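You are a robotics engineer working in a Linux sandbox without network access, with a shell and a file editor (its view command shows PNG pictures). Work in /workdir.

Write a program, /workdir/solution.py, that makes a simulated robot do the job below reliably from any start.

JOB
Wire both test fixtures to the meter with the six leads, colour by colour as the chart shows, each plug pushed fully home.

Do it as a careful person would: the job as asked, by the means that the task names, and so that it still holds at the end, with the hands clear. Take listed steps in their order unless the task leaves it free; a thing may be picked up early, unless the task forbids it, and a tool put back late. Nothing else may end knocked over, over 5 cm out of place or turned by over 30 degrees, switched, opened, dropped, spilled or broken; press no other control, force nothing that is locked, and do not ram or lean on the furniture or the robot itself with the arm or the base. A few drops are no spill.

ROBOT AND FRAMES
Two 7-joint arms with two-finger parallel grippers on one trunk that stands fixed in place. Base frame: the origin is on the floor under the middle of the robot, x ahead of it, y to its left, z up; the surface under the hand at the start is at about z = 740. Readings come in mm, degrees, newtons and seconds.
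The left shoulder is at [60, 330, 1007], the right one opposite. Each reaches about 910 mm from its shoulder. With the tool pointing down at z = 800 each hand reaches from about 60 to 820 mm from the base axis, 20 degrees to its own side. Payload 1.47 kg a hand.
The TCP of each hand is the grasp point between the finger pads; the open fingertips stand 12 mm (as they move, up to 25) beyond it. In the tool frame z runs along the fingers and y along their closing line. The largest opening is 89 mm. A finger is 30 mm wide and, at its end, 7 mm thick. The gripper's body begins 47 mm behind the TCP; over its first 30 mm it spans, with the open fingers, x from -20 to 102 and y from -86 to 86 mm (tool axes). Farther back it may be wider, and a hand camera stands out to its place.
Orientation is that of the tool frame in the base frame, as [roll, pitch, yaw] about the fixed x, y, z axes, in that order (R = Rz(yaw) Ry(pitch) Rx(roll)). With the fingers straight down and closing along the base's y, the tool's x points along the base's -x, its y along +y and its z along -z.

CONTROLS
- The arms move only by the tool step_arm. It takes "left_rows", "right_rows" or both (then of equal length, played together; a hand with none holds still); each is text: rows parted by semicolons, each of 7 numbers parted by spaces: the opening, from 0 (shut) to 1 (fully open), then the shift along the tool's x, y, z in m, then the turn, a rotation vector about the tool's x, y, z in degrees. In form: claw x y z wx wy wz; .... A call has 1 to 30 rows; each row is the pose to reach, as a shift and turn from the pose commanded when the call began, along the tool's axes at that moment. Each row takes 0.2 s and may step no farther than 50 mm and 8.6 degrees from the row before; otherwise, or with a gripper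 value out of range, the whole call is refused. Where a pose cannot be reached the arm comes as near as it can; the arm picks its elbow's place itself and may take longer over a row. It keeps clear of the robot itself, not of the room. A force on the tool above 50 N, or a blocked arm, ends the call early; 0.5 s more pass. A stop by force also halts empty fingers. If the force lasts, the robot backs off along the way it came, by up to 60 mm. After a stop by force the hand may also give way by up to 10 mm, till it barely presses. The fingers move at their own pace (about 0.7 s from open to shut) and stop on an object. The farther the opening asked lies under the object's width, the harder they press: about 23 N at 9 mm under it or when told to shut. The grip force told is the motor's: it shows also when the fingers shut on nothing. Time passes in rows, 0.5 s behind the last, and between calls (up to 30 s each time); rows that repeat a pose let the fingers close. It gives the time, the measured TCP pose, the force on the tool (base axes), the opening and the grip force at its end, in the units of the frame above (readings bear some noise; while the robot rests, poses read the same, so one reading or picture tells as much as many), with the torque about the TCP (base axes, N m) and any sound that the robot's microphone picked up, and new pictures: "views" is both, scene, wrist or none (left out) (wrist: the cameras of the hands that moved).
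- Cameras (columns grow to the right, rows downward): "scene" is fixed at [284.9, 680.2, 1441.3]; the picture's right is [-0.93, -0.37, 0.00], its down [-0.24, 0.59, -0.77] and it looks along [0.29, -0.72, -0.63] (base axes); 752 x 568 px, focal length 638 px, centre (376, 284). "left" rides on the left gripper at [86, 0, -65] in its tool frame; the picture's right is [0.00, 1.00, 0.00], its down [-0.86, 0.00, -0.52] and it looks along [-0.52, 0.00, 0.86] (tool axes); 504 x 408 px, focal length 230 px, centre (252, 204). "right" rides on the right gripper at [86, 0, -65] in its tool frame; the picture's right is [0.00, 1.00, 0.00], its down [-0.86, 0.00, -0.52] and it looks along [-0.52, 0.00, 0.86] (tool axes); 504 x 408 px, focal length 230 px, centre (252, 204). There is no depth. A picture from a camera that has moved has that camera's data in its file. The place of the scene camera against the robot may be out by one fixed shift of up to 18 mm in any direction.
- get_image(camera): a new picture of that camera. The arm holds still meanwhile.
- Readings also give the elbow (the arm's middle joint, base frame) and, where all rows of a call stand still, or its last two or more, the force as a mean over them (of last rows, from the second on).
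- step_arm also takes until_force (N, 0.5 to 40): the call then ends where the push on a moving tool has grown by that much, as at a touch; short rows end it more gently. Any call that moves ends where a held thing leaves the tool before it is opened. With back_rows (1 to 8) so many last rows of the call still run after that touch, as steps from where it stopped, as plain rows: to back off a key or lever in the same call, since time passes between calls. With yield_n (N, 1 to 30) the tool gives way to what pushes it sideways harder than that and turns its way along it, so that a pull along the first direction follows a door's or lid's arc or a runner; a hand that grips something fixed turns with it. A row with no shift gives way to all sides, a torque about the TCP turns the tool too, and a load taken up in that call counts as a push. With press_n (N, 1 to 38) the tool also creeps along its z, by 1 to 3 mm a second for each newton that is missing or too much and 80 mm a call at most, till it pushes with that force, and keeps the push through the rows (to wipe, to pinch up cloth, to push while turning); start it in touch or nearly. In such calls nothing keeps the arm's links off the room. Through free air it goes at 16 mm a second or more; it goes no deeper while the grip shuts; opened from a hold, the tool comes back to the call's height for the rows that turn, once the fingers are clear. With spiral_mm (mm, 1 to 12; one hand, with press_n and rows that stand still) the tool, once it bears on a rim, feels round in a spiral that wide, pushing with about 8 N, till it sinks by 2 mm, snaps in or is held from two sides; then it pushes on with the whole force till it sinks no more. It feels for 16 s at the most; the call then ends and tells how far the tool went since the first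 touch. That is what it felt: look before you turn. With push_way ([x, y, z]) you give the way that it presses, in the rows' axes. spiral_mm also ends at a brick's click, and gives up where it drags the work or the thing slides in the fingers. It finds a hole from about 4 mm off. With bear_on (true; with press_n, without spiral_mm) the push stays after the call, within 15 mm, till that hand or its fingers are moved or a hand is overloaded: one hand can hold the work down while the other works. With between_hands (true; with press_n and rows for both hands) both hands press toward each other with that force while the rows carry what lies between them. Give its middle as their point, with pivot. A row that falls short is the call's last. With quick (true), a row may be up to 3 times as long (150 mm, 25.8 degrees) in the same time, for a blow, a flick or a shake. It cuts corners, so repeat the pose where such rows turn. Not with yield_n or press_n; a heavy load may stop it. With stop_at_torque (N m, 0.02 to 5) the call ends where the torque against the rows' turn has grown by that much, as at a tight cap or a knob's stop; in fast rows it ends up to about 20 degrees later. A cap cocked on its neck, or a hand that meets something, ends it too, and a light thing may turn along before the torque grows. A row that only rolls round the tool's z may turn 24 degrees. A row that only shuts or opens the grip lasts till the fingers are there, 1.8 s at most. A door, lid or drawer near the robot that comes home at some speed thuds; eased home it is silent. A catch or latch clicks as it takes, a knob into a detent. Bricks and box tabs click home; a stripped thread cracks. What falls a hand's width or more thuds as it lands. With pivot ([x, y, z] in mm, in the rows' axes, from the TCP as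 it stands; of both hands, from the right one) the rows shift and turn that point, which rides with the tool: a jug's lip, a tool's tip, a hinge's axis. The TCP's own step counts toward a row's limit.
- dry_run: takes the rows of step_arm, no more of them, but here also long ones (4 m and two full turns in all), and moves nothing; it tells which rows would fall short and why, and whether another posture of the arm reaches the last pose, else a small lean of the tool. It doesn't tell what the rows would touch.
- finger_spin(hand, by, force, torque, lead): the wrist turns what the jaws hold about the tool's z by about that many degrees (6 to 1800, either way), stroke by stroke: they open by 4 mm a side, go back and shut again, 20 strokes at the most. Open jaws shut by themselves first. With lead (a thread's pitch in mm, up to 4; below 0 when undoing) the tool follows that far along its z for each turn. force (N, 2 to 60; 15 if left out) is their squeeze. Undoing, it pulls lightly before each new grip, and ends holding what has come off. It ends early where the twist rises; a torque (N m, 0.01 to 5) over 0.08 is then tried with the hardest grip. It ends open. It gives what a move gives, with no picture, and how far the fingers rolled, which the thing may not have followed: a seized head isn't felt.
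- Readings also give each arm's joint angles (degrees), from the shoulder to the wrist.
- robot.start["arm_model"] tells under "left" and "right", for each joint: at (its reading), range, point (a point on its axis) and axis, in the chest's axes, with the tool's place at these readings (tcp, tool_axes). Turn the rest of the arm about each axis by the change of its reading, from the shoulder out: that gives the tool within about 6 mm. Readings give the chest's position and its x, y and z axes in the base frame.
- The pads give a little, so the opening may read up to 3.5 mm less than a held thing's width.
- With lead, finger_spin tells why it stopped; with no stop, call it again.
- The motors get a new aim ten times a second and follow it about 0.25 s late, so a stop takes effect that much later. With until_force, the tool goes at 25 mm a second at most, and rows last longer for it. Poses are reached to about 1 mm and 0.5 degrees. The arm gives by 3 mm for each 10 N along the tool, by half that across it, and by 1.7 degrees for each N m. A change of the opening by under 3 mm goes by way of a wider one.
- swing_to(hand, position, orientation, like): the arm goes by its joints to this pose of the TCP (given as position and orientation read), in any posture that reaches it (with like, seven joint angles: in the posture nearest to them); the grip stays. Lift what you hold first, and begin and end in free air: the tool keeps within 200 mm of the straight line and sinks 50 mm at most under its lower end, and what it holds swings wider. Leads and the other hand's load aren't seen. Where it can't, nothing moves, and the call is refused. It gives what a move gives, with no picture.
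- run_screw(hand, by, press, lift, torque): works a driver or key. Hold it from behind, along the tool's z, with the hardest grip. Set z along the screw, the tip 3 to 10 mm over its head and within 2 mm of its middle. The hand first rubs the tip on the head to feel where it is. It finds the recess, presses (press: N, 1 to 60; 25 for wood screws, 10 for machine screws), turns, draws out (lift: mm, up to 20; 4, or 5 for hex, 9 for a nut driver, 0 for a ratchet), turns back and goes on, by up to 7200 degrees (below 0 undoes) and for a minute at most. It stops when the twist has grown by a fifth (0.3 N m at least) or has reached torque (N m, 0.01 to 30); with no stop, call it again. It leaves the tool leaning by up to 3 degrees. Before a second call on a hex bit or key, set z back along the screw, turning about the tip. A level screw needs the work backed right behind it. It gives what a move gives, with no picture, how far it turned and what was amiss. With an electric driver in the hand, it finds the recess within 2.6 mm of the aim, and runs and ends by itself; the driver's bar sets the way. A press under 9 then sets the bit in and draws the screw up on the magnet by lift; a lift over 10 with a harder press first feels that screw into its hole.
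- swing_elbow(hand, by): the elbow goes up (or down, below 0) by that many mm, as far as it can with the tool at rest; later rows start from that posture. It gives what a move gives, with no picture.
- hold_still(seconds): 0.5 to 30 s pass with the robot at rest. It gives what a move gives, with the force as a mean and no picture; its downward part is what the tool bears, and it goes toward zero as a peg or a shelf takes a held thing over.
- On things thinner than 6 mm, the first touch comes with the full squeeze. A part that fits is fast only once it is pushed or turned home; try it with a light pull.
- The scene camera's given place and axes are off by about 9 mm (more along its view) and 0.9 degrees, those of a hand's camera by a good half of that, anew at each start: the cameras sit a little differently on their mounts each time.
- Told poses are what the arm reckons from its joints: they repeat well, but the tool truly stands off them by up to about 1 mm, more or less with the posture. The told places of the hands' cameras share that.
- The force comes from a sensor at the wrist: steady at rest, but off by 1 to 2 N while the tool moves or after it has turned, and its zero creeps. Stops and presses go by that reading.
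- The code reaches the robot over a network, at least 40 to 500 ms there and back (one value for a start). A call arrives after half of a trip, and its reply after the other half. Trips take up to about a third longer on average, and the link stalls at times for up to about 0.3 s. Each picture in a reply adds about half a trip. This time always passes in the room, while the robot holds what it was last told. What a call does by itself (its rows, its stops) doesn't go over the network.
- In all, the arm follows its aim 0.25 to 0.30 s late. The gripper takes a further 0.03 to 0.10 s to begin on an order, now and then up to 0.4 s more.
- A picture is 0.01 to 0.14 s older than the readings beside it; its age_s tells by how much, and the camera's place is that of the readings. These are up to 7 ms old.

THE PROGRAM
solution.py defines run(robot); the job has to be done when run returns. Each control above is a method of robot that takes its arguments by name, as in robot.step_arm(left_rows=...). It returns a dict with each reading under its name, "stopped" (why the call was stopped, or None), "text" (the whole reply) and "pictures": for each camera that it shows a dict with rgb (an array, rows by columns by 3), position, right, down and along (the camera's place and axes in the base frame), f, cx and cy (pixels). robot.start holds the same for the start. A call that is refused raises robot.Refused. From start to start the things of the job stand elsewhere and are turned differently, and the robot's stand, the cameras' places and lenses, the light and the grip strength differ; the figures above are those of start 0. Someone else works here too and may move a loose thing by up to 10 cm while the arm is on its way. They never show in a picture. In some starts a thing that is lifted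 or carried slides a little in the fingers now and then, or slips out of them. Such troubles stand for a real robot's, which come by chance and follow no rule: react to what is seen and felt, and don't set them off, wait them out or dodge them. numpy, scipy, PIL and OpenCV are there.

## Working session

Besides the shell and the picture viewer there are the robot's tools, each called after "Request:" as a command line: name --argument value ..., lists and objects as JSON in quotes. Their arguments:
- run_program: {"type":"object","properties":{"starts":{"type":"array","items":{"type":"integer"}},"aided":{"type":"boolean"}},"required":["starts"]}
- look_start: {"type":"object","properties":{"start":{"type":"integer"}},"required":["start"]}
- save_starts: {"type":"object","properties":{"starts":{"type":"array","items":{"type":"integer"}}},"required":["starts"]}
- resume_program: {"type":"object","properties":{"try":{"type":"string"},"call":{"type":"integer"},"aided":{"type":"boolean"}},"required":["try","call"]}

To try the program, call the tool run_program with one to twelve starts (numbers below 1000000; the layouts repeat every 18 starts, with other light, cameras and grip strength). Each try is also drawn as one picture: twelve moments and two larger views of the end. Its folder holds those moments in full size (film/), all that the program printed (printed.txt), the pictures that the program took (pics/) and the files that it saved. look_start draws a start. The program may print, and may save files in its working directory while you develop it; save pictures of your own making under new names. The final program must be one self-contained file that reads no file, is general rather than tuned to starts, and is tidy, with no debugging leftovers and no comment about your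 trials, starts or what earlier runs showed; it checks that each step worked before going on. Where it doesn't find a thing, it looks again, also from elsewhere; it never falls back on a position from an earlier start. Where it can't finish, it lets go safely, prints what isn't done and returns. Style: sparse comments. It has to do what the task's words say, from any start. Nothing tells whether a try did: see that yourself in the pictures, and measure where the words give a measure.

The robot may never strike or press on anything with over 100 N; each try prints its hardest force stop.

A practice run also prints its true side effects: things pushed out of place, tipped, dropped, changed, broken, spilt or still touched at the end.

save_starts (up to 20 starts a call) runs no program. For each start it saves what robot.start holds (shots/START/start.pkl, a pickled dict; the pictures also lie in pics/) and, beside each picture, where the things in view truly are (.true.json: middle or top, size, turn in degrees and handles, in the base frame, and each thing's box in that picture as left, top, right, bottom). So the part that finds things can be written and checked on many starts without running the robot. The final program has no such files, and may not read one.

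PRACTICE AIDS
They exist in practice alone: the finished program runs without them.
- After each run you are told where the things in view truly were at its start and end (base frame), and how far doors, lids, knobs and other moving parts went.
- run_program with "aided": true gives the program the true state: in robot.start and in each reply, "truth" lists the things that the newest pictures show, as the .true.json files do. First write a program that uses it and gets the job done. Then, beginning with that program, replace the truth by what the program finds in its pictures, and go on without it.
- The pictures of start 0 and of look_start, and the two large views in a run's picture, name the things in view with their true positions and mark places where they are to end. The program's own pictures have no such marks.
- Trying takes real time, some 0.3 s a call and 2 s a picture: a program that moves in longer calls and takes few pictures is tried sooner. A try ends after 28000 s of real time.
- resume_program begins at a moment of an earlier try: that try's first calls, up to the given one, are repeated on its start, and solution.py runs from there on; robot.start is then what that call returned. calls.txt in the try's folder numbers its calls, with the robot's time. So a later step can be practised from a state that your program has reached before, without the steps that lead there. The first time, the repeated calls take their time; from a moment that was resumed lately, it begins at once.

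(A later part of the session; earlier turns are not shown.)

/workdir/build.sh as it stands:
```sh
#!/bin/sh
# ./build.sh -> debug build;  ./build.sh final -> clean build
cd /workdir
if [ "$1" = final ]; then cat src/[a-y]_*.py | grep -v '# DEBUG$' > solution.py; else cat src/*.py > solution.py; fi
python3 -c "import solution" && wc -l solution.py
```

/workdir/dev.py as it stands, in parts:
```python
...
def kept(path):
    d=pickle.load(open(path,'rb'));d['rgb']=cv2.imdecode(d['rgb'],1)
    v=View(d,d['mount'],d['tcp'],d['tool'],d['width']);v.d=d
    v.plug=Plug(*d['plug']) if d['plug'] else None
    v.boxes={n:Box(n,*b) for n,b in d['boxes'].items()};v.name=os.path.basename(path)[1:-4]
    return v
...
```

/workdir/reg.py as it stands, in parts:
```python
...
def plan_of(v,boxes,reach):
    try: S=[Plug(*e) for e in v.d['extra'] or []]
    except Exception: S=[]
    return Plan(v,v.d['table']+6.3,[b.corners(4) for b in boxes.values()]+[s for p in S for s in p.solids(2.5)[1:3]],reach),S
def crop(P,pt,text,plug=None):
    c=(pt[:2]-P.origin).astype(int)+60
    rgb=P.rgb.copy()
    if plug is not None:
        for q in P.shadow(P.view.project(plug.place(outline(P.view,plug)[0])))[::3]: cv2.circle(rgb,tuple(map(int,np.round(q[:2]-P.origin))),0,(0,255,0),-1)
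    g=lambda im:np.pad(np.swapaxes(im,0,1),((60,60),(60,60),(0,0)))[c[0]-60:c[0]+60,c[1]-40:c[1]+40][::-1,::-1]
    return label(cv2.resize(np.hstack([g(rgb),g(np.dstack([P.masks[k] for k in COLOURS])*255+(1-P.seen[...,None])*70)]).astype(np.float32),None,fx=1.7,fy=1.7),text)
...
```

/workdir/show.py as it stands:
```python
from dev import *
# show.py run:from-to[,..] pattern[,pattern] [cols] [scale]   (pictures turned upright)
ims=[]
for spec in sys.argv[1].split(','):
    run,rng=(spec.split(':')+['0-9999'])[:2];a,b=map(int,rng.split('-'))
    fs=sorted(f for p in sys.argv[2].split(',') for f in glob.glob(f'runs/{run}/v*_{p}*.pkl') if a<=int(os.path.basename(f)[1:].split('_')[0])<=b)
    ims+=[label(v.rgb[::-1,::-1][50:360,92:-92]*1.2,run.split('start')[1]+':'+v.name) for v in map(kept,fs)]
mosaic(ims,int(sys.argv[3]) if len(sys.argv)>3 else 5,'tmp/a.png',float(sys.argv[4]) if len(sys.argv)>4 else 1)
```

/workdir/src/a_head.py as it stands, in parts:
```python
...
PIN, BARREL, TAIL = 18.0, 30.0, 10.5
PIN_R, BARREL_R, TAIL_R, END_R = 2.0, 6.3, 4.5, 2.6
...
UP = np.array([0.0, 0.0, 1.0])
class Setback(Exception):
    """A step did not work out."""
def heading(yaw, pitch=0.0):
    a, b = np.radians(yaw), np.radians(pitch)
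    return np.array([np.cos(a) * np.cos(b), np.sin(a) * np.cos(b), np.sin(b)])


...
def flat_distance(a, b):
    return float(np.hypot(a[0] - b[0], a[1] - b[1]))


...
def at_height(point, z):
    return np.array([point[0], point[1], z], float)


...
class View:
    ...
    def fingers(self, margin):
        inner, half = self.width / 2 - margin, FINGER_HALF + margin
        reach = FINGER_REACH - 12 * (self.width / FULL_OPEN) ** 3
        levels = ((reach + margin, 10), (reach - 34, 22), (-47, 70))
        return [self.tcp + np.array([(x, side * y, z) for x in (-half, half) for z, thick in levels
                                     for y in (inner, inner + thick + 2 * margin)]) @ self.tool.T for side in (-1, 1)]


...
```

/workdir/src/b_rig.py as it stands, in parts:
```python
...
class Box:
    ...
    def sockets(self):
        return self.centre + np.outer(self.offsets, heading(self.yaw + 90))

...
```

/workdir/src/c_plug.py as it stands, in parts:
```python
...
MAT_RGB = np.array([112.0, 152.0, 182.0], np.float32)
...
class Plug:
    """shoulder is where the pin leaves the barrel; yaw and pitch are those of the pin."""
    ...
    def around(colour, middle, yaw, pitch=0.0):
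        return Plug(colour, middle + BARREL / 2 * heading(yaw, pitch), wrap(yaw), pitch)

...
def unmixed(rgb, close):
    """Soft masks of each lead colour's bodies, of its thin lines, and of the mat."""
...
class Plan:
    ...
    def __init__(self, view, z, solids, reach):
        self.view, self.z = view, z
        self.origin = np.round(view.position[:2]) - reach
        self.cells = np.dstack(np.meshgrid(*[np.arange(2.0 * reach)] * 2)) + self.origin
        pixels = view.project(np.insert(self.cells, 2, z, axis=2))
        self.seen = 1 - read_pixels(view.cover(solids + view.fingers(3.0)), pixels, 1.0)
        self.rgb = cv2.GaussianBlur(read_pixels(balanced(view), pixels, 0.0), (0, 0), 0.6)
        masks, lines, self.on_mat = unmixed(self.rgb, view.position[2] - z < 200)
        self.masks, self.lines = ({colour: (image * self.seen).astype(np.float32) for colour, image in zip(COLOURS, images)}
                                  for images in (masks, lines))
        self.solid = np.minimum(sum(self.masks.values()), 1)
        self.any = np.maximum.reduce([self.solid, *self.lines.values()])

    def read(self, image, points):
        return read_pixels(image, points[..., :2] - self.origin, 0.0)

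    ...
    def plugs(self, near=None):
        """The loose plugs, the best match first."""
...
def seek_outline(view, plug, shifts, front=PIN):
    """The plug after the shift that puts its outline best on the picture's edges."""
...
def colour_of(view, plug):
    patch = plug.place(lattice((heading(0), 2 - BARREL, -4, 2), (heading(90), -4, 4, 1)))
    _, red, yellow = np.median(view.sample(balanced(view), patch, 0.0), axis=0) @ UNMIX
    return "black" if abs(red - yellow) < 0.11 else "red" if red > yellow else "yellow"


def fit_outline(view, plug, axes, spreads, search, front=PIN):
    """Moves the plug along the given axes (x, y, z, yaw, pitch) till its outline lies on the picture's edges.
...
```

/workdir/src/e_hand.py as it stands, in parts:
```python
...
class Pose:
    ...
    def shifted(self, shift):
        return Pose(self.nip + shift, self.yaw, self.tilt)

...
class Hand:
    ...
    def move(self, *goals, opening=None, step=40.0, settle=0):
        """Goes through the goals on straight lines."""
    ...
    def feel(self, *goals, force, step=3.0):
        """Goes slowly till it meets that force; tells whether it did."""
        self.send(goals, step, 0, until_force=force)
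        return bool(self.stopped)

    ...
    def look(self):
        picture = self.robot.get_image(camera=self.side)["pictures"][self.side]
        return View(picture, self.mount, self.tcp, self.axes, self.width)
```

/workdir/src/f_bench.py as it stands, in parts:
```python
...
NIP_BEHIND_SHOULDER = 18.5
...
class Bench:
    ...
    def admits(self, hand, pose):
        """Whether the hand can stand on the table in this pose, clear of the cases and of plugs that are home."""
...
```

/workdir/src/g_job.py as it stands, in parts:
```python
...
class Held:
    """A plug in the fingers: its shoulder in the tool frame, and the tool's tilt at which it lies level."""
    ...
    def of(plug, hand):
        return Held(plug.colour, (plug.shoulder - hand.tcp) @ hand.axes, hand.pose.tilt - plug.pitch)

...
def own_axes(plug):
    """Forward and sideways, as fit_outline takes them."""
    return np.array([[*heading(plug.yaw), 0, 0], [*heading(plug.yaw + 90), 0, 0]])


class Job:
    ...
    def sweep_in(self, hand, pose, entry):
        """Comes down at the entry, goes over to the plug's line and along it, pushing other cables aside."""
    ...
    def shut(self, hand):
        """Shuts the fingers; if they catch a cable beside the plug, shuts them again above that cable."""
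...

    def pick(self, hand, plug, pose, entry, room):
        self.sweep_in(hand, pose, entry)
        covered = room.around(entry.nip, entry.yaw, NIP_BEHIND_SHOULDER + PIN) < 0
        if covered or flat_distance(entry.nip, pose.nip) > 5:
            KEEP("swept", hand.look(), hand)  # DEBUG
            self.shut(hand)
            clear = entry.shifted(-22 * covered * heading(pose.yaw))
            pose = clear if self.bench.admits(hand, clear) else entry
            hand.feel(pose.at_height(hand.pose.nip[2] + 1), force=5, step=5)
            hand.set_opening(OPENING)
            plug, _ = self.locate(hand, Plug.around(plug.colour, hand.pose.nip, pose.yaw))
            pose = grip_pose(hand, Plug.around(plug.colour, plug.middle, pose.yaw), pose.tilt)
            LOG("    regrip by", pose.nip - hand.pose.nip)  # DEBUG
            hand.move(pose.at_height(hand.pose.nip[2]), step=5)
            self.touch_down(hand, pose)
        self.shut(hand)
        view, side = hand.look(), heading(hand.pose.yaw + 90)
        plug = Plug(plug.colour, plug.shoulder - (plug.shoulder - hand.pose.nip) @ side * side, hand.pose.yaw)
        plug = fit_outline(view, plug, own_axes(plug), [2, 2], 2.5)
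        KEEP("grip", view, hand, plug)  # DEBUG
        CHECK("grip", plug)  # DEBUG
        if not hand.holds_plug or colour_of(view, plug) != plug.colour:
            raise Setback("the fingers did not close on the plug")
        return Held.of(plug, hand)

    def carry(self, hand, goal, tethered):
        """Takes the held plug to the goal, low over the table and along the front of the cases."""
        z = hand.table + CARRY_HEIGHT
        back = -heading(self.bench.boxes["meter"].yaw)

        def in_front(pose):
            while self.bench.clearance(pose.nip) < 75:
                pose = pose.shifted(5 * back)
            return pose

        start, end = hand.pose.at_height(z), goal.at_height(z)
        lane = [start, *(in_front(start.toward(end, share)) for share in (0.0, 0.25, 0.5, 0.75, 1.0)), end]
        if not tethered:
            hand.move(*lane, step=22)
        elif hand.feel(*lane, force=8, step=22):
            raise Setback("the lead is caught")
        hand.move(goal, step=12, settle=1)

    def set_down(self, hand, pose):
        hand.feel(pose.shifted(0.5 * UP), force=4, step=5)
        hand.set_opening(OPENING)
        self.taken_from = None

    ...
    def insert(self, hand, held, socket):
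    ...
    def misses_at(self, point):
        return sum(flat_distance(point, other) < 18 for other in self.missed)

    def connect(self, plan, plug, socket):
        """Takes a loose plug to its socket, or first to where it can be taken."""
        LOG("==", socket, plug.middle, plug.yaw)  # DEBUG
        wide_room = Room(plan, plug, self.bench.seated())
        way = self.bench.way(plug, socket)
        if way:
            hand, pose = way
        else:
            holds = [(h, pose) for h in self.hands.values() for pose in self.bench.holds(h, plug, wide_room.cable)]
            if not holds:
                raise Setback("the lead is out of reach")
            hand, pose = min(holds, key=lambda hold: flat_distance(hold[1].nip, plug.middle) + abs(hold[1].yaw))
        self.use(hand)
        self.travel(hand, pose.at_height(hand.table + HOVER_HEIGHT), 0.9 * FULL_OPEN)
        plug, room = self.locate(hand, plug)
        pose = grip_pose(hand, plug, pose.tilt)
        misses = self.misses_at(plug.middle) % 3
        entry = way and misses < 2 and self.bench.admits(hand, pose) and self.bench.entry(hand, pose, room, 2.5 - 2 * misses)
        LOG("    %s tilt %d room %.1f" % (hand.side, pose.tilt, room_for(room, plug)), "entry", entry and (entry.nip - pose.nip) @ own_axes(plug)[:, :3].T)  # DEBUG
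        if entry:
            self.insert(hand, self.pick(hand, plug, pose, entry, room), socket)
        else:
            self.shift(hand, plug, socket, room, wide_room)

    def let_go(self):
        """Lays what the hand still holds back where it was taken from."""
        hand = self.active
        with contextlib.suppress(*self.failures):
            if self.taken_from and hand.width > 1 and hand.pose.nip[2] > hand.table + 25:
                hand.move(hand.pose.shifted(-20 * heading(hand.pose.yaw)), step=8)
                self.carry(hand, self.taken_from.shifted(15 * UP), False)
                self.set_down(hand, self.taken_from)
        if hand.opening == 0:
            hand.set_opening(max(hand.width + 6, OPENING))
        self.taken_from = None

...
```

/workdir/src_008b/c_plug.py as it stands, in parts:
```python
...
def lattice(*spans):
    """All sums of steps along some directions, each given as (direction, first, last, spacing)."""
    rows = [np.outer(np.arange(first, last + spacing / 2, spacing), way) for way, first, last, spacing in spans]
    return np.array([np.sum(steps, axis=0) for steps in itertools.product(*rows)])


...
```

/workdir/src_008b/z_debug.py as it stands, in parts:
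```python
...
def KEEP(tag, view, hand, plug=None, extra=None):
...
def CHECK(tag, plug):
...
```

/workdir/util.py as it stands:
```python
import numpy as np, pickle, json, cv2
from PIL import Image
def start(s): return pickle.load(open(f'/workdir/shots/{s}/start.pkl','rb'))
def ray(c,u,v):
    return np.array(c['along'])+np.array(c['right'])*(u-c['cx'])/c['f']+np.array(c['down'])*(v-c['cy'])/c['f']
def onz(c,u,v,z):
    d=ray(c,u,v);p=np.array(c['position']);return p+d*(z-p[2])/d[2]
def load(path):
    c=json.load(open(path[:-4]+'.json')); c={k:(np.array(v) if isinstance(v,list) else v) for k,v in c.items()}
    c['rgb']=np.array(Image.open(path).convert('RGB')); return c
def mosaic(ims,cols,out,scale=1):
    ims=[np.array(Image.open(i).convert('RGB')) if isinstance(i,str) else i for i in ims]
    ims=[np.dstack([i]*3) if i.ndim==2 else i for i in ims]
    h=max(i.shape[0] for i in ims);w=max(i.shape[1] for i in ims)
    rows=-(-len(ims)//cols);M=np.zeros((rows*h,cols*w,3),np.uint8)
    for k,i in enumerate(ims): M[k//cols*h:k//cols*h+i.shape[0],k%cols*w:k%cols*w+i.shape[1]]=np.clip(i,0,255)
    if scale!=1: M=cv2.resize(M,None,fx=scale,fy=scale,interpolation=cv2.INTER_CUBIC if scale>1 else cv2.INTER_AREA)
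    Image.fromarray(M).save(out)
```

Request:
run_program --starts '[5,9,14]' --aided true

```text
start 5: the program ran to its end; ended at 615 s after 348 calls; force stops 0; side effects: none; picture: runs/009_start5/film.png
truly, at the start (base frame, mm): red test lead middle [425.0, 166.0, 742.0]; red plug middle [561.0, 175.0, 746.0], turned -100.0 degrees; red plug middle [550.0, 112.0, 746.0], turned -100.0 degrees; black test lead middle [474.0, -89.0, 743.0]; black plug middle [588.0, -13.0, 746.0], turned -70.0 degrees; black plug middle [610.0, -74.0, 746.0], turned -70.0 degrees; yellow test lead middle [530.0, 148.0, 744.0]; yellow plug middle [662.0, 161.0, 746.0], turned -96.0 degrees; yellow plug middle [655.0, 97.0, 746.0], turned -96.0 degrees; yellow test lead middle [533.0, -108.0, 745.0]; yellow plug middle [670.0, -139.0, 746.0], turned -129.0 degrees; yellow plug middle [630.0, -189.0, 746.0], turned -129.0 degrees; black test lead middle [412.0, -390.0, 742.0]; black plug middle [541.0, -348.0, 746.0], turned -80.0 degrees; black plug middle [547.0, -411.0, 746.0], turned -85.0 degrees; red test lead middle [504.0, -350.0, 743.0]
truly, at the end (base frame, mm): red test lead middle [591.0, 104.0, 761.0]; red plug middle [705.0, 213.0, 782.0], turned -78.0 degrees; red plug middle [722.0, 16.0, 782.0], turned -91.0 degrees; black test lead middle [608.0, 65.0, 764.0]; black plug middle [722.0, -20.0, 782.0], turned -91.0 degrees; black plug middle [713.0, 177.0, 782.0], turned -78.0 degrees; yellow test lead middle [599.0, 40.0, 759.0]; yellow plug middle [720.0, 142.0, 782.0], turned -78.0 degrees; yellow plug middle [721.0, -56.0, 782.0], turned -91.0 degrees; yellow test lead middle [593.0, -252.0, 765.0]; yellow plug middle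 [719.0, -200.0, 782.0], turned -91.0 degrees; yellow plug middle [724.0, -284.0, 782.0], turned -99.0 degrees; black test lead middle [593.0, -247.0, 763.0]; black plug middle [720.0, -164.0, 782.0], turned -91.0 degrees; black plug middle [718.0, -319.0, 782.0], turned -99.0 degrees; red test lead middle [597.0, -234.0, 761.0]
Side B: the fingers came down on something
Side B: the fingers came down on something
Side B: the lead is caught
All twelve plugs are home.

start 9: the program ran to its end; ended at 459 s after 292 calls; force stops 0; side effects: none; picture: runs/009_start9/film.png
truly, at the start (base frame, mm): red test lead middle [373.0, 336.0, 743.0]; red plug middle [512.0, 331.0, 746.0], turned -102.0 degrees; red plug middle [490.0, 272.0, 746.0], turned -105.0 degrees; black test lead middle [417.0, 0.0, 743.0]; black plug middle [550.0, 29.0, 746.0], turned -91.0 degrees; black plug middle [549.0, -35.0, 746.0], turned -91.0 degrees; yellow test lead middle [391.0, 237.0, 743.0]; yellow plug middle [520.0, 196.0, 746.0], turned -118.0 degrees; yellow plug middle [488.0, 140.0, 746.0], turned -124.0 degrees; yellow test lead middle [414.0, -83.0, 743.0]; yellow plug middle [550.0, -75.0, 746.0], turned -100.0 degrees; yellow plug middle [539.0, -138.0, 746.0], turned -100.0 degrees; black test lead middle [335.0, -294.0, 743.0]; black plug middle [467.0, -319.0, 746.0], turned -112.0 degrees; black plug middle [450.0, -363.0, 746.0], turned -104.0 degrees; red test lead middle [430.0, -295.0, 743.0]
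truly, at the end (base frame, mm): red test lead middle [480.0, 162.0, 762.0]; red plug middle [590.0, 268.0, 782.0], turned -89.0 degrees; red plug middle [614.0, 72.0, 782.0], turned -92.0 degrees; black test lead middle [480.0, 119.0, 761.0]; black plug middle [590.0, 232.0, 782.0], turned -89.0 degrees; black plug middle [613.0, 36.0, 782.0], turned -92.0 degrees; yellow test lead middle [479.0, 103.0, 760.0]; yellow plug middle [590.0, 196.0, 782.0], turned -90.0 degrees; yellow plug middle [612.0, 0.0, 782.0], turned -92.0 degrees; yellow test lead middle [503.0, -178.0, 783.0]; yellow plug middle [607.0, -144.0, 782.0], turned -92.0 degrees; yellow plug middle [622.0, -273.0, 782.0], turned -95.0 degrees; black test lead middle [492.0, -208.0, 760.0]; black plug middle [608.0, -108.0, 782.0], turned -92.0 degrees; black plug middle [619.0, -309.0, 782.0], turned -95.0 degrees; red test lead middle [503.0, -207.0, 760.0]
Side B: the fingers shut on nothing
All twelve plugs are home.

start 14: the program ran to its end; ended at 523 s after 307 calls; force stops 0; side effects: none; picture: runs/009_start14/film.png
truly, at the start (base frame, mm): red test lead middle [467.0, 272.0, 744.0]; red plug middle [572.0, 359.0, 746.0], turned -64.0 degrees; red plug middle [599.0, 302.0, 746.0], turned -64.0 degrees; black test lead middle [472.0, 61.0, 743.0]; black plug middle [606.0, 87.0, 746.0], turned -92.0 degrees; black plug middle [601.0, 23.0, 746.0], turned -96.0 degrees; yellow test lead middle [533.0, 267.0, 743.0]; yellow plug middle [663.0, 223.0, 746.0], turned -125.0 degrees; yellow plug middle [626.0, 169.0, 746.0], turned -117.0 degrees; yellow test lead middle [490.0, -29.0, 743.0]; yellow plug middle [620.0, -29.0, 746.0], turned -106.0 degrees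; yellow plug middle [616.0, -91.0, 746.0], turned -111.0 degrees; black test lead middle [388.0, -188.0, 739.0]; black plug middle [524.0, -178.0, 746.0], turned -99.0 degrees; black plug middle [513.0, -241.0, 746.0], turned -100.0 degrees; red test lead middle [512.0, -236.0, 743.0]
truly, at the end (base frame, mm): red test lead middle [585.0, 238.0, 759.0]; red plug middle [712.0, 336.0, 782.0], turned -97.0 degrees; red plug middle [696.0, 129.0, 782.0], turned -86.0 degrees; black test lead middle [595.0, 193.0, 765.0]; black plug middle [699.0, 93.0, 782.0], turned -86.0 degrees; black plug middle [708.0, 300.0, 782.0], turned -97.0 degrees; yellow test lead middle [586.0, 177.0, 759.0]; yellow plug middle [704.0, 264.0, 782.0], turned -97.0 degrees; yellow plug middle [702.0, 57.0, 782.0], turned -86.0 degrees; yellow test lead middle [601.0, -118.0, 770.0]; yellow plug middle [712.0, -87.0, 782.0], turned -86.0 degrees; yellow plug middle [728.0, -210.0, 782.0], turned -89.0 degrees; black test lead middle [596.0, -156.0, 762.0]; black plug middle [710.0, -51.0, 782.0], turned -86.0 degrees; black plug middle [729.0, -246.0, 782.0], turned -89.0 degrees; red test lead middle [607.0, -158.0, 762.0]
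Side B: the plug is no longer there
All twelve plugs are home.
```

```bash
cd /workdir; cat > dig.py <<'EOF'
import sys,glob,re
# digest: only the episodes that were not plain
for run in sorted(glob.glob('runs/'+sys.argv[1])):
    print('#####',run);txt=open(run+'/log.txt').read().split('\n');eps=[[]]
    for l in txt:
        if ' == ' in l: eps.append([])
        eps[-1].append(l)
    for e in eps:
        if any(re.search(r'!|shift' + ('' if len(sys.argv)>2 else '|regrip'),l) for l in e):
            for l in e:
                if re.search(r'==|!|shift|regrip|entry' ,l): print(re.sub(r' +',' ',l)[:170])
                elif re.search(r'touch at|\]  +width',l): print('   ',l.split()[2][0]+l.split()[-1],end='')
            print()
EOF
python3 dig.py '009*'; grep -h check runs/009*/log.txt | awk '{printf "%s:%s/%s ",substr($4,1,1),$6,$8}'
```

```text
##### runs/009_start14
[100 165] == black plug at meter B [ 536.2 -144. 746.5] 0.0
[102 169] right tilt 6 room -1.0 entry [-51. 0.]
    t1.3    t1.0    w3.1[114 193] regrip by [37.9 0. -2.7]
    t1.2    w13.2
[129 216] == black plug at fixture B2 [ 576. -177.8 746.5] -50.0
[131 221] right tilt 6 room -0.2 entry [0. 0.]
    t0.8    w12.8[140 231] !SETBACK the plug is no longer there

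[144 235] == black plug at fixture B2 [ 563.8 -166.5 746.5] -45.0
[146 240] right tilt 6 room -1.0 entry [0. 9.]
    t4.2    w12.8[155 250] regrip by [-0.8 0.6 -5.4]
    t0.9    w12.8
[225 371] == red plug at meter A [609.8 269.8 746.1] 30.0
[227 379] left tilt 6 room -1.0 entry [18. 0.]
    t1.5    t1.4    w12.8[239 393] regrip by [-8.5 -9.1 -2.6]
    t1.7    w12.8[254 421] !push again [-14.4 -0.2 -1.9] [-0.2 0.2 -0.1] snap

##### runs/009_start5
[118 203] == black plug at meter B [ 575. -297.2 745.6] -10.0
[120 207] right tilt 6 room -1.0 entry [ 0. -21.]
    t8.2[124 215] !SETBACK the fingers came down on something

[128 218] == black plug at meter B [ 571.8 -296.5 745.6] -10.0
[130 222] right tilt 6 room -1.0 entry [ 0. -21.]
    t7.8[134 230] !SETBACK the fingers came down on something

[138 234] == black plug at meter B [ 578. -300.2 745.6] -10.0
[140 238] right tilt 6 room -1.0 entry False
[140 238] shift: hold 92 behind, room 4.1, by [-37.2 -10.6 0. ] yaw 27 turn -11
    t1.9    w2.5
[153 256] == black plug at meter B [ 540.8 -294.2 745.6] 10.0
[155 261] right tilt 6 room -1.0 entry [-42. -0.]
    t1.7    t1.9    w12.8[167 280] regrip by [-0.3 -0.9 -3. ]
    t1.7    w12.8[173 300] !SETBACK the lead is caught

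[182 313] == black plug at meter B [ 488.2 -294.8 745.6] 45.0
[184 320] right tilt 1 room -1.0 entry None
[184 320] shift: hold 23 behind, room 17.9, by [ 33.2 -44.5 0. ] yaw -135 turn -17
    t1.8    w12.8
[288 503] == red plug at meter A [552.5 103.5 745.4] -25.0
[290 506] left tilt 10 room -1.0 entry [-9. 0.]
    t2.6    t2.6    w12.8[302 522] regrip by [ 0.7 -2.6 -4.2]
    t2.7    w12.8
##### runs/009_start9
[82 122] == red plug at meter B [ 557.8 -260. 746.8] -10.0
[84 126] right tilt 6 room -1.0 entry [ 0. 15.]
    t-0.2    w13.2[94 137] regrip by [-0.5 -0.7 -1.3]
    t0.2    w12.9
[109 165] == black plug at meter B [ 474.2 -289.2 746.8] -55.0
[111 170] right tilt 6 room -1.0 entry [ 3. -24.]
    t0.1    t0.1    w0.0[121 182] !SETBACK the fingers shut on nothing

[144 213] == black plug at meter B [ 495. -258.5 746.8] -15.0
[146 217] right tilt 6 room -1.0 entry [-0. 33.]
    t2.8    w12.3[155 229] regrip by [ 2.1 -1.9 -2.7]
    t0.1    w12.9
r:0.51/0.0 b:0.49/-0.9999999999999734 y:0.62/0.0 r:0.52/0.5000000000000152 b:0.52/-1.499999999999996 y:0.67/-0.5000000000000475 r:0.52/-0.500000000000013 b:0.54/-1.5000000000000182 y:0.64/4.601461787068699e-14 y:0.66/-0.4999999999999873 b:0.54/-1.999999999999947 r:0.52/-0.4999999999999873 r:0.44/0.4999999999999857 b:0.45/0.0 y:0.59/0.0 r:0.48/0.5000000000000434 b:0.52/0.49999999999996736 y:0.59/1.0000000000000109 r:0.45/-0.9999999999999687 b:0.48/-1.5000000000000204 y:0.58/0.0 y:0.63/-0.49999999999998807 b:0.50/-0.49999999999998 r:0.48/-1.643126252068199e-14 r:0.48/0.0 b:0.49/-1.000000000000013 y:0.63/0.0 r:0.49/5.578330692610398e-14 b:0.52/-1.4999999999999523 y:0.61/5.5695202919687136e-14 r:0.49/-0.49999999999994654 b:0.46/-1.0000000000000069 y:0.58/0.0 y:0.62/-0.9999999999999675 b:0.47/-1.9999999999999958 r:0.50/-0.4999999999999483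 
```

View /workdir/runs/009_start9/film.png

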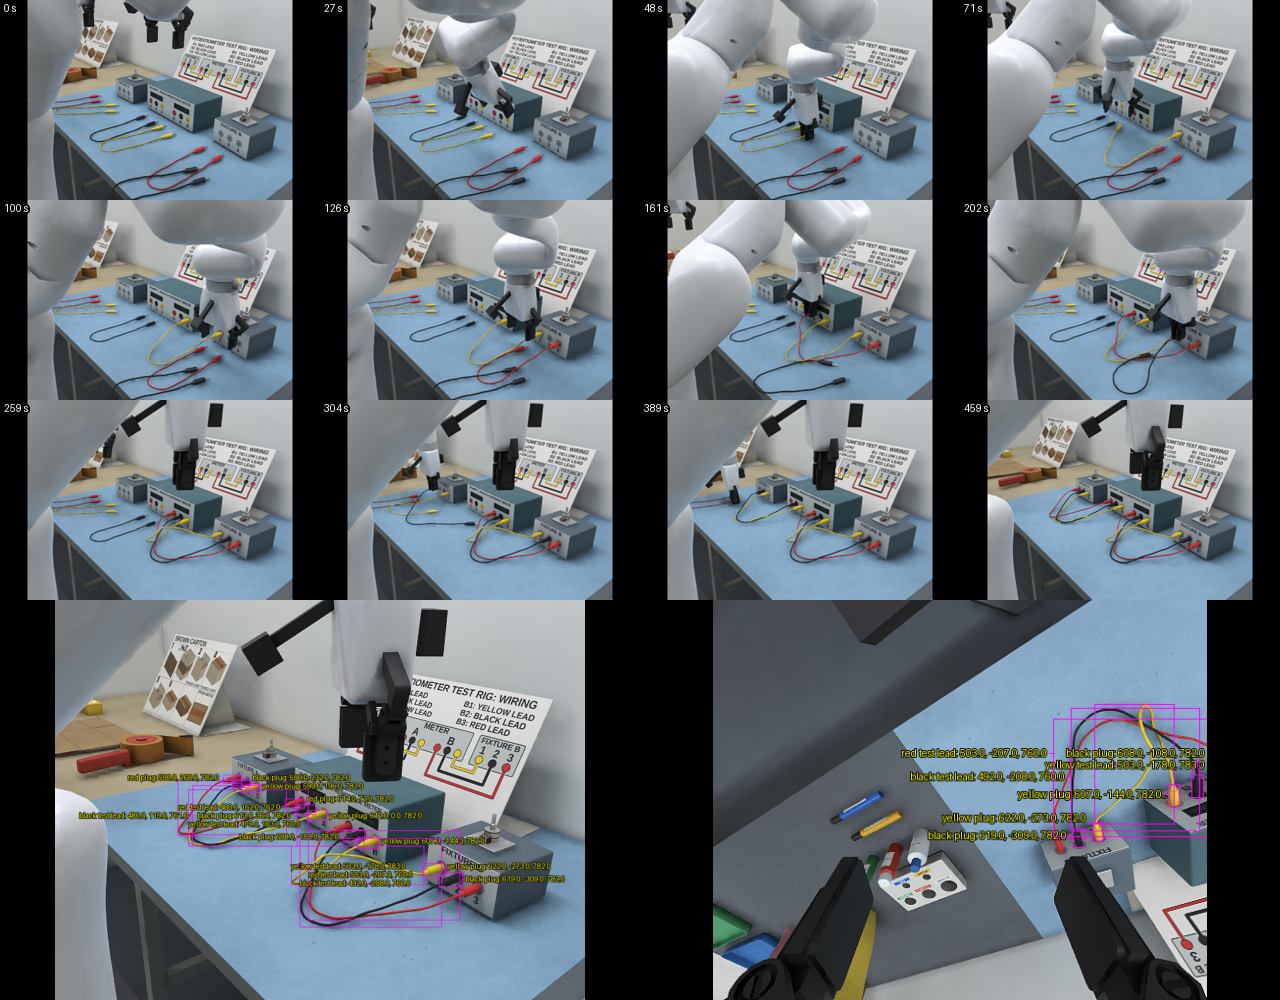

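```bash
cd /workdir && cp -r src src_009 && python3 show.py 009_start14:100-160,009_start14:227-252,009_start5:118-186,009_start9:111-121 hover,swept,fail,near 7 0.72; grep -A14 '^\[239' runs/009_start14/log.txt | cut -c1-170 | head -16
```

```text
[239 393]     hover [621.7 271.7 746.1] yaw 30.8 pitch 0.0 score 1.00 | est-true [-0.3 -0.3  0.1] yaw -0.2 truetilt 90
[239 393]     regrip by [-8.5 -9.1 -2.6]
[241 396]     touch at 1.7
[243 398]     width 12.8
[244 398]     grip [612.9 266.1 746.1] yaw 30.2 pitch 0.0 score 1.00 | est-true [-1.1  0.1  0.1] yaw 0.2 truetilt 90
[247 410]     carried [663.  125.1 781.5] yaw 4.5 pitch 0.2 score 0.00 | est-true [-1.   0.1 -0.5] yaw 0.5 truetilt 91
[247 410]     slide 0.5 -0.2 width 12.8
[247 410]       hole score 0.90
[249 414]     probe [ 9.7  0.6 -0.1] [-2.4  1.4  0.7] tilt 6 [-0.6  0.3  0. ]
[250 416]     push [-14.4  -0.1  -2. ] [-1.  -0.1 -0.5] 
[254 421]     !push again [-14.4  -0.2  -1.9] [-0.2  0.2 -0.1] snap
[258 426]   seen y(651,230,40|0.98)
[258 426]   links [92.]
[258 426]   seen b(597,22,-5|0.90)
[258 426]   links [88.]
[258 426]   plan y230>A2:0.24 b22>A1:0.73
```

View /workdir/tmp/a.png

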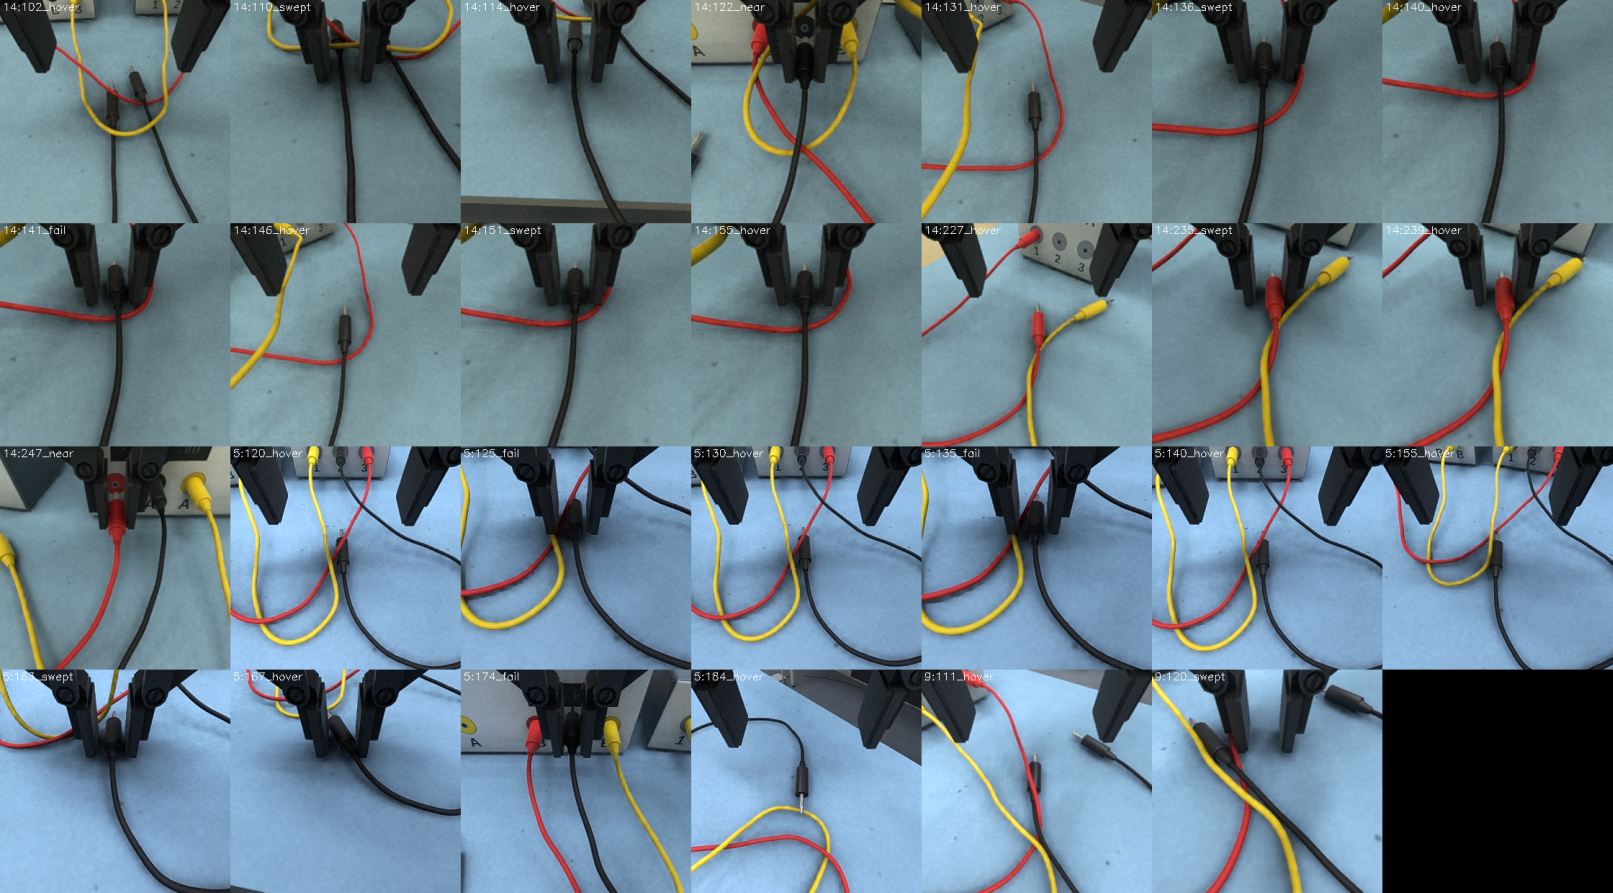

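```bash
cd /workdir && grep -E '^ *17[2-5]\b' runs/009_start5/calls.txt | cut -c1-250; grep -h ' push' runs/009*/log.txt | sed -E 's/.*push (again )?\[ *([-0-9.]+).*\](.*)/\2\3/' | tr '\n' ' '; python3 - <<'EOF'
from dev import *
v=kept('runs/009_start5/v174_fail.pkl');print(v.tcp+24*v.tool[:,2],v.boxes['meter'].sockets()[4])
EOF
```

```text
172 285.2 s get_image
173 300.0 s step_arm
174 300.2 s get_image
175 301.7 s step_arm
-18.6 snap -18.1 snap -18. snap -18.3 snap -17.8 snap -18.1 snap -18.5 snap -19.3 snap -18. snap -14.4  -17.9 snap -18. snap -17.7 snap -17.9 snap -18.1 snap -17.8 snap -18.1 snap -17.8 snap -18.9 snap -19. snap -17.8 snap -18.8 snap -23.3 snap -18.8 snap -18.1 snap -18.4 snap -18.5 snap -19. snap -17.7 snap -17.3 snap -18.5 snap -18.9 snap -17.1 snap -18. snap -18.2 snap -18.5 snap [ 683.9 -163.   798.4] [ 728.7 -163.3  781. ]
```

```bash
cd /workdir && grep -A7 '^\[167' runs/009_start5/log.txt | cut -c1-150 | head -8; grep -hE ' grip | carried' runs/009*/log.txt | grep est | sed -E 's/.*(grip|carried).*est-true \[(.*)\].*truetilt (.*)/\1 \2 \3/' | awk '{if ($2*$2+$3*$3>9 || $4*$4>2.5 || ($5-90)^2>9) print}'; python3 - <<'EOF'
s=open('src/c_plug.py').read()
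s=s.replace("unmixed(self.rgb, view.position[2] - z < 200)","unmixed(np.where(self.seen[..., None] > 0, self.rgb, MAT_RGB), view.position[2] - z < 200)")
open('src/c_plug.py','w').write(s)
EOF
cat > t4.py <<'EOF'
from reg import *
ims=[]
for f in sorted(glob.glob('runs/%s/v*_hover.pkl'%sys.argv[1])+glob.glob('runs/%s/v*_swept.pkl'%sys.argv[1])):
    v=kept(f)
    if v.width>30: continue
    P,S=plan_of(v,v.boxes,190);L=P.plugs(v.tcp);p=L[0] if L else None
    q=p and fit_outline(v,p,np.eye(5)[[0,1,3]],[3,3,8],2.)
    ims.append(crop(P,v.tcp,f.split('start')[1][:7]+(' %s %.2f'%(p.colour[0],p.score) if p else ''),q))
mosaic(ims,6,'tmp/a.png',1)
EOF
python3 t4.py '009*'
```

```text
[167 280]     hover [ 473.3 -308.1  745.6] yaw -149.5 pitch 0.0 score 0.70 | est-true [-15.7  -8.1  -0.4] yaw -0.5 truetilt 90
[167 280]     regrip by [-0.3 -0.9 -3. ]
[169 283]     touch at 1.7
[171 285]     width 12.8
[172 285]     grip [ 457.7 -308.2  745.6] yaw 9.1 pitch 0.0 score 0.17 
[173 300]     !SETBACK the lead is caught
[182 313]   seen b(488,-295,45|0.98) b(604,-75,20|0.97) b(582,-15,20|0.95)
[182 313]   links [91.  0.  0.]
grip  2.7 -1.  -1.6 90
carried  2.4  0.4 -1.7 90
carried -0.  -0.1 -1.6 90
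```

View /workdir/tmp/a.png

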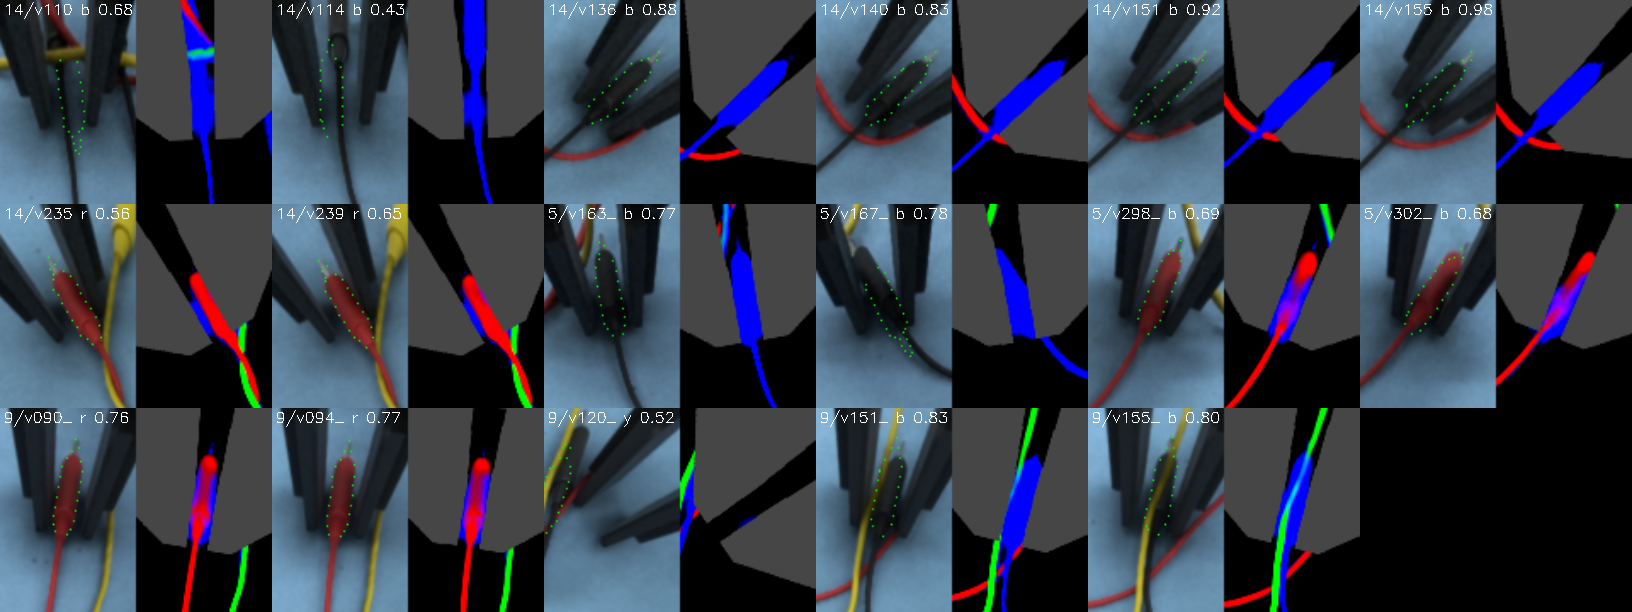

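```bash
cd /workdir && python3 - <<'EOF'
s=open('src/c_plug.py').read()
s=s.replace("unmixed(np.where(self.seen[..., None] > 0, self.rgb, MAT_RGB), view.position[2] - z < 200)","unmixed(self.rgb, view.position[2] - z < 200)")
open('src/c_plug.py','w').write(s)
s=open('src/g_job.py').read()
a=s.index("    def pick(");b=s.index("    def carry(")
s=s[:a]+'''    def pick(self, hand, pose, entry, room):
        """Takes hold of a plug, draws it out from under other cables and lifts it a little."""
        self.sweep_in(hand, pose, entry)
        self.shut(hand)
        covered = room.around(entry.nip, entry.yaw, NIP_BEHIND_SHOULDER + PIN) < 0
        clear = entry.shifted(-22 * covered * heading(pose.yaw))
        if flat_distance(clear.nip, pose.nip) > 5 and self.bench.admits(hand, clear):
            hand.feel(clear.at_height(hand.pose.nip[2] + 2), force=5, step=5)
            self.taken_from = hand.pose.at_height(self.taken_from.nip[2])
        if not hand.holds_plug:
            raise Setback("the fingers did not close on the plug")
        hand.move(self.taken_from.shifted(22 * UP), step=11, settle=1)

    def gauge(self, hand, colour):
        """Measures how the plug just lifted sits in the fingers."""
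        view, pose = hand.look(), hand.pose
        ahead = heading(pose.yaw)
        z = hand.table + BARREL_R + pose.nip[2] - self.taken_from.nip[2]
        plug = Plug(colour, at_height(pose.nip + NIP_BEHIND_SHOULDER * ahead, z), pose.yaw)
        KEEP("grip", view, hand, plug)  # DEBUG
        plug = seek_outline(view, plug, lattice((ahead, -10, 14, 1), (heading(pose.yaw + 90), -1.5, 1.5, 0.5)))
        plug = fit_outline(view, plug, own_axes(plug), [2, 2], 2.0)
        CHECK("grip", plug)  # DEBUG
        if colour_of(view, plug) != colour or not 12 < (plug.shoulder - pose.nip) @ ahead < 29:
            raise Setback("the plug sits badly in the fingers")
        return Held.of(plug, hand)

'''+s[b:]
s=s.replace("            self.insert(hand, self.pick(hand, plug, pose, entry, room), socket)","            self.pick(hand, pose, entry, room)\n            self.insert(hand, self.gauge(hand, plug.colour), socket)")
s=s.replace('''        misses = self.misses_at(plug.middle) % 3
        entry = way and misses < 2 and self.bench.admits(hand, pose) and self.bench.entry(hand, pose, room, 2.5 - 2 * misses)
''','''        # After a miss, drawing the lead by its cable takes turns with sweeping in from other directions.
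        side_cost = (2.5, None, 10.0, None, 0.5, None)[self.misses_at(plug.middle) % 6]
        entry = way and side_cost and self.bench.admits(hand, pose) and self.bench.entry(hand, pose, room, side_cost)
''')
s=s.replace('''            if self.taken_from and hand.width > 1 and hand.pose.nip[2] > hand.table + 25:
                hand.move(hand.pose.shifted(-20 * heading(hand.pose.yaw)), step=8)
                self.carry(hand, self.taken_from.shifted(15 * UP), False)
                self.set_down(hand, self.taken_from)
''','''            if self.taken_from and hand.width > 1 and hand.pose.nip[2] > hand.table + 12:
                if flat_distance(hand.pose.nip, self.taken_from.nip) > 5:
                    hand.move(hand.pose.shifted(-20 * heading(hand.pose.yaw)), step=8)
                    self.carry(hand, self.taken_from.shifted(15 * UP), False)
                self.set_down(hand, self.taken_from)
''')
open('src/g_job.py','w').write(s)
d=open('dig.py').read().replace("'|regrip'","r'|entry \\[.*[1-9]'");open('dig.py','w').write(d)
EOF
./build.sh
```

```text
1453 solution.py
```

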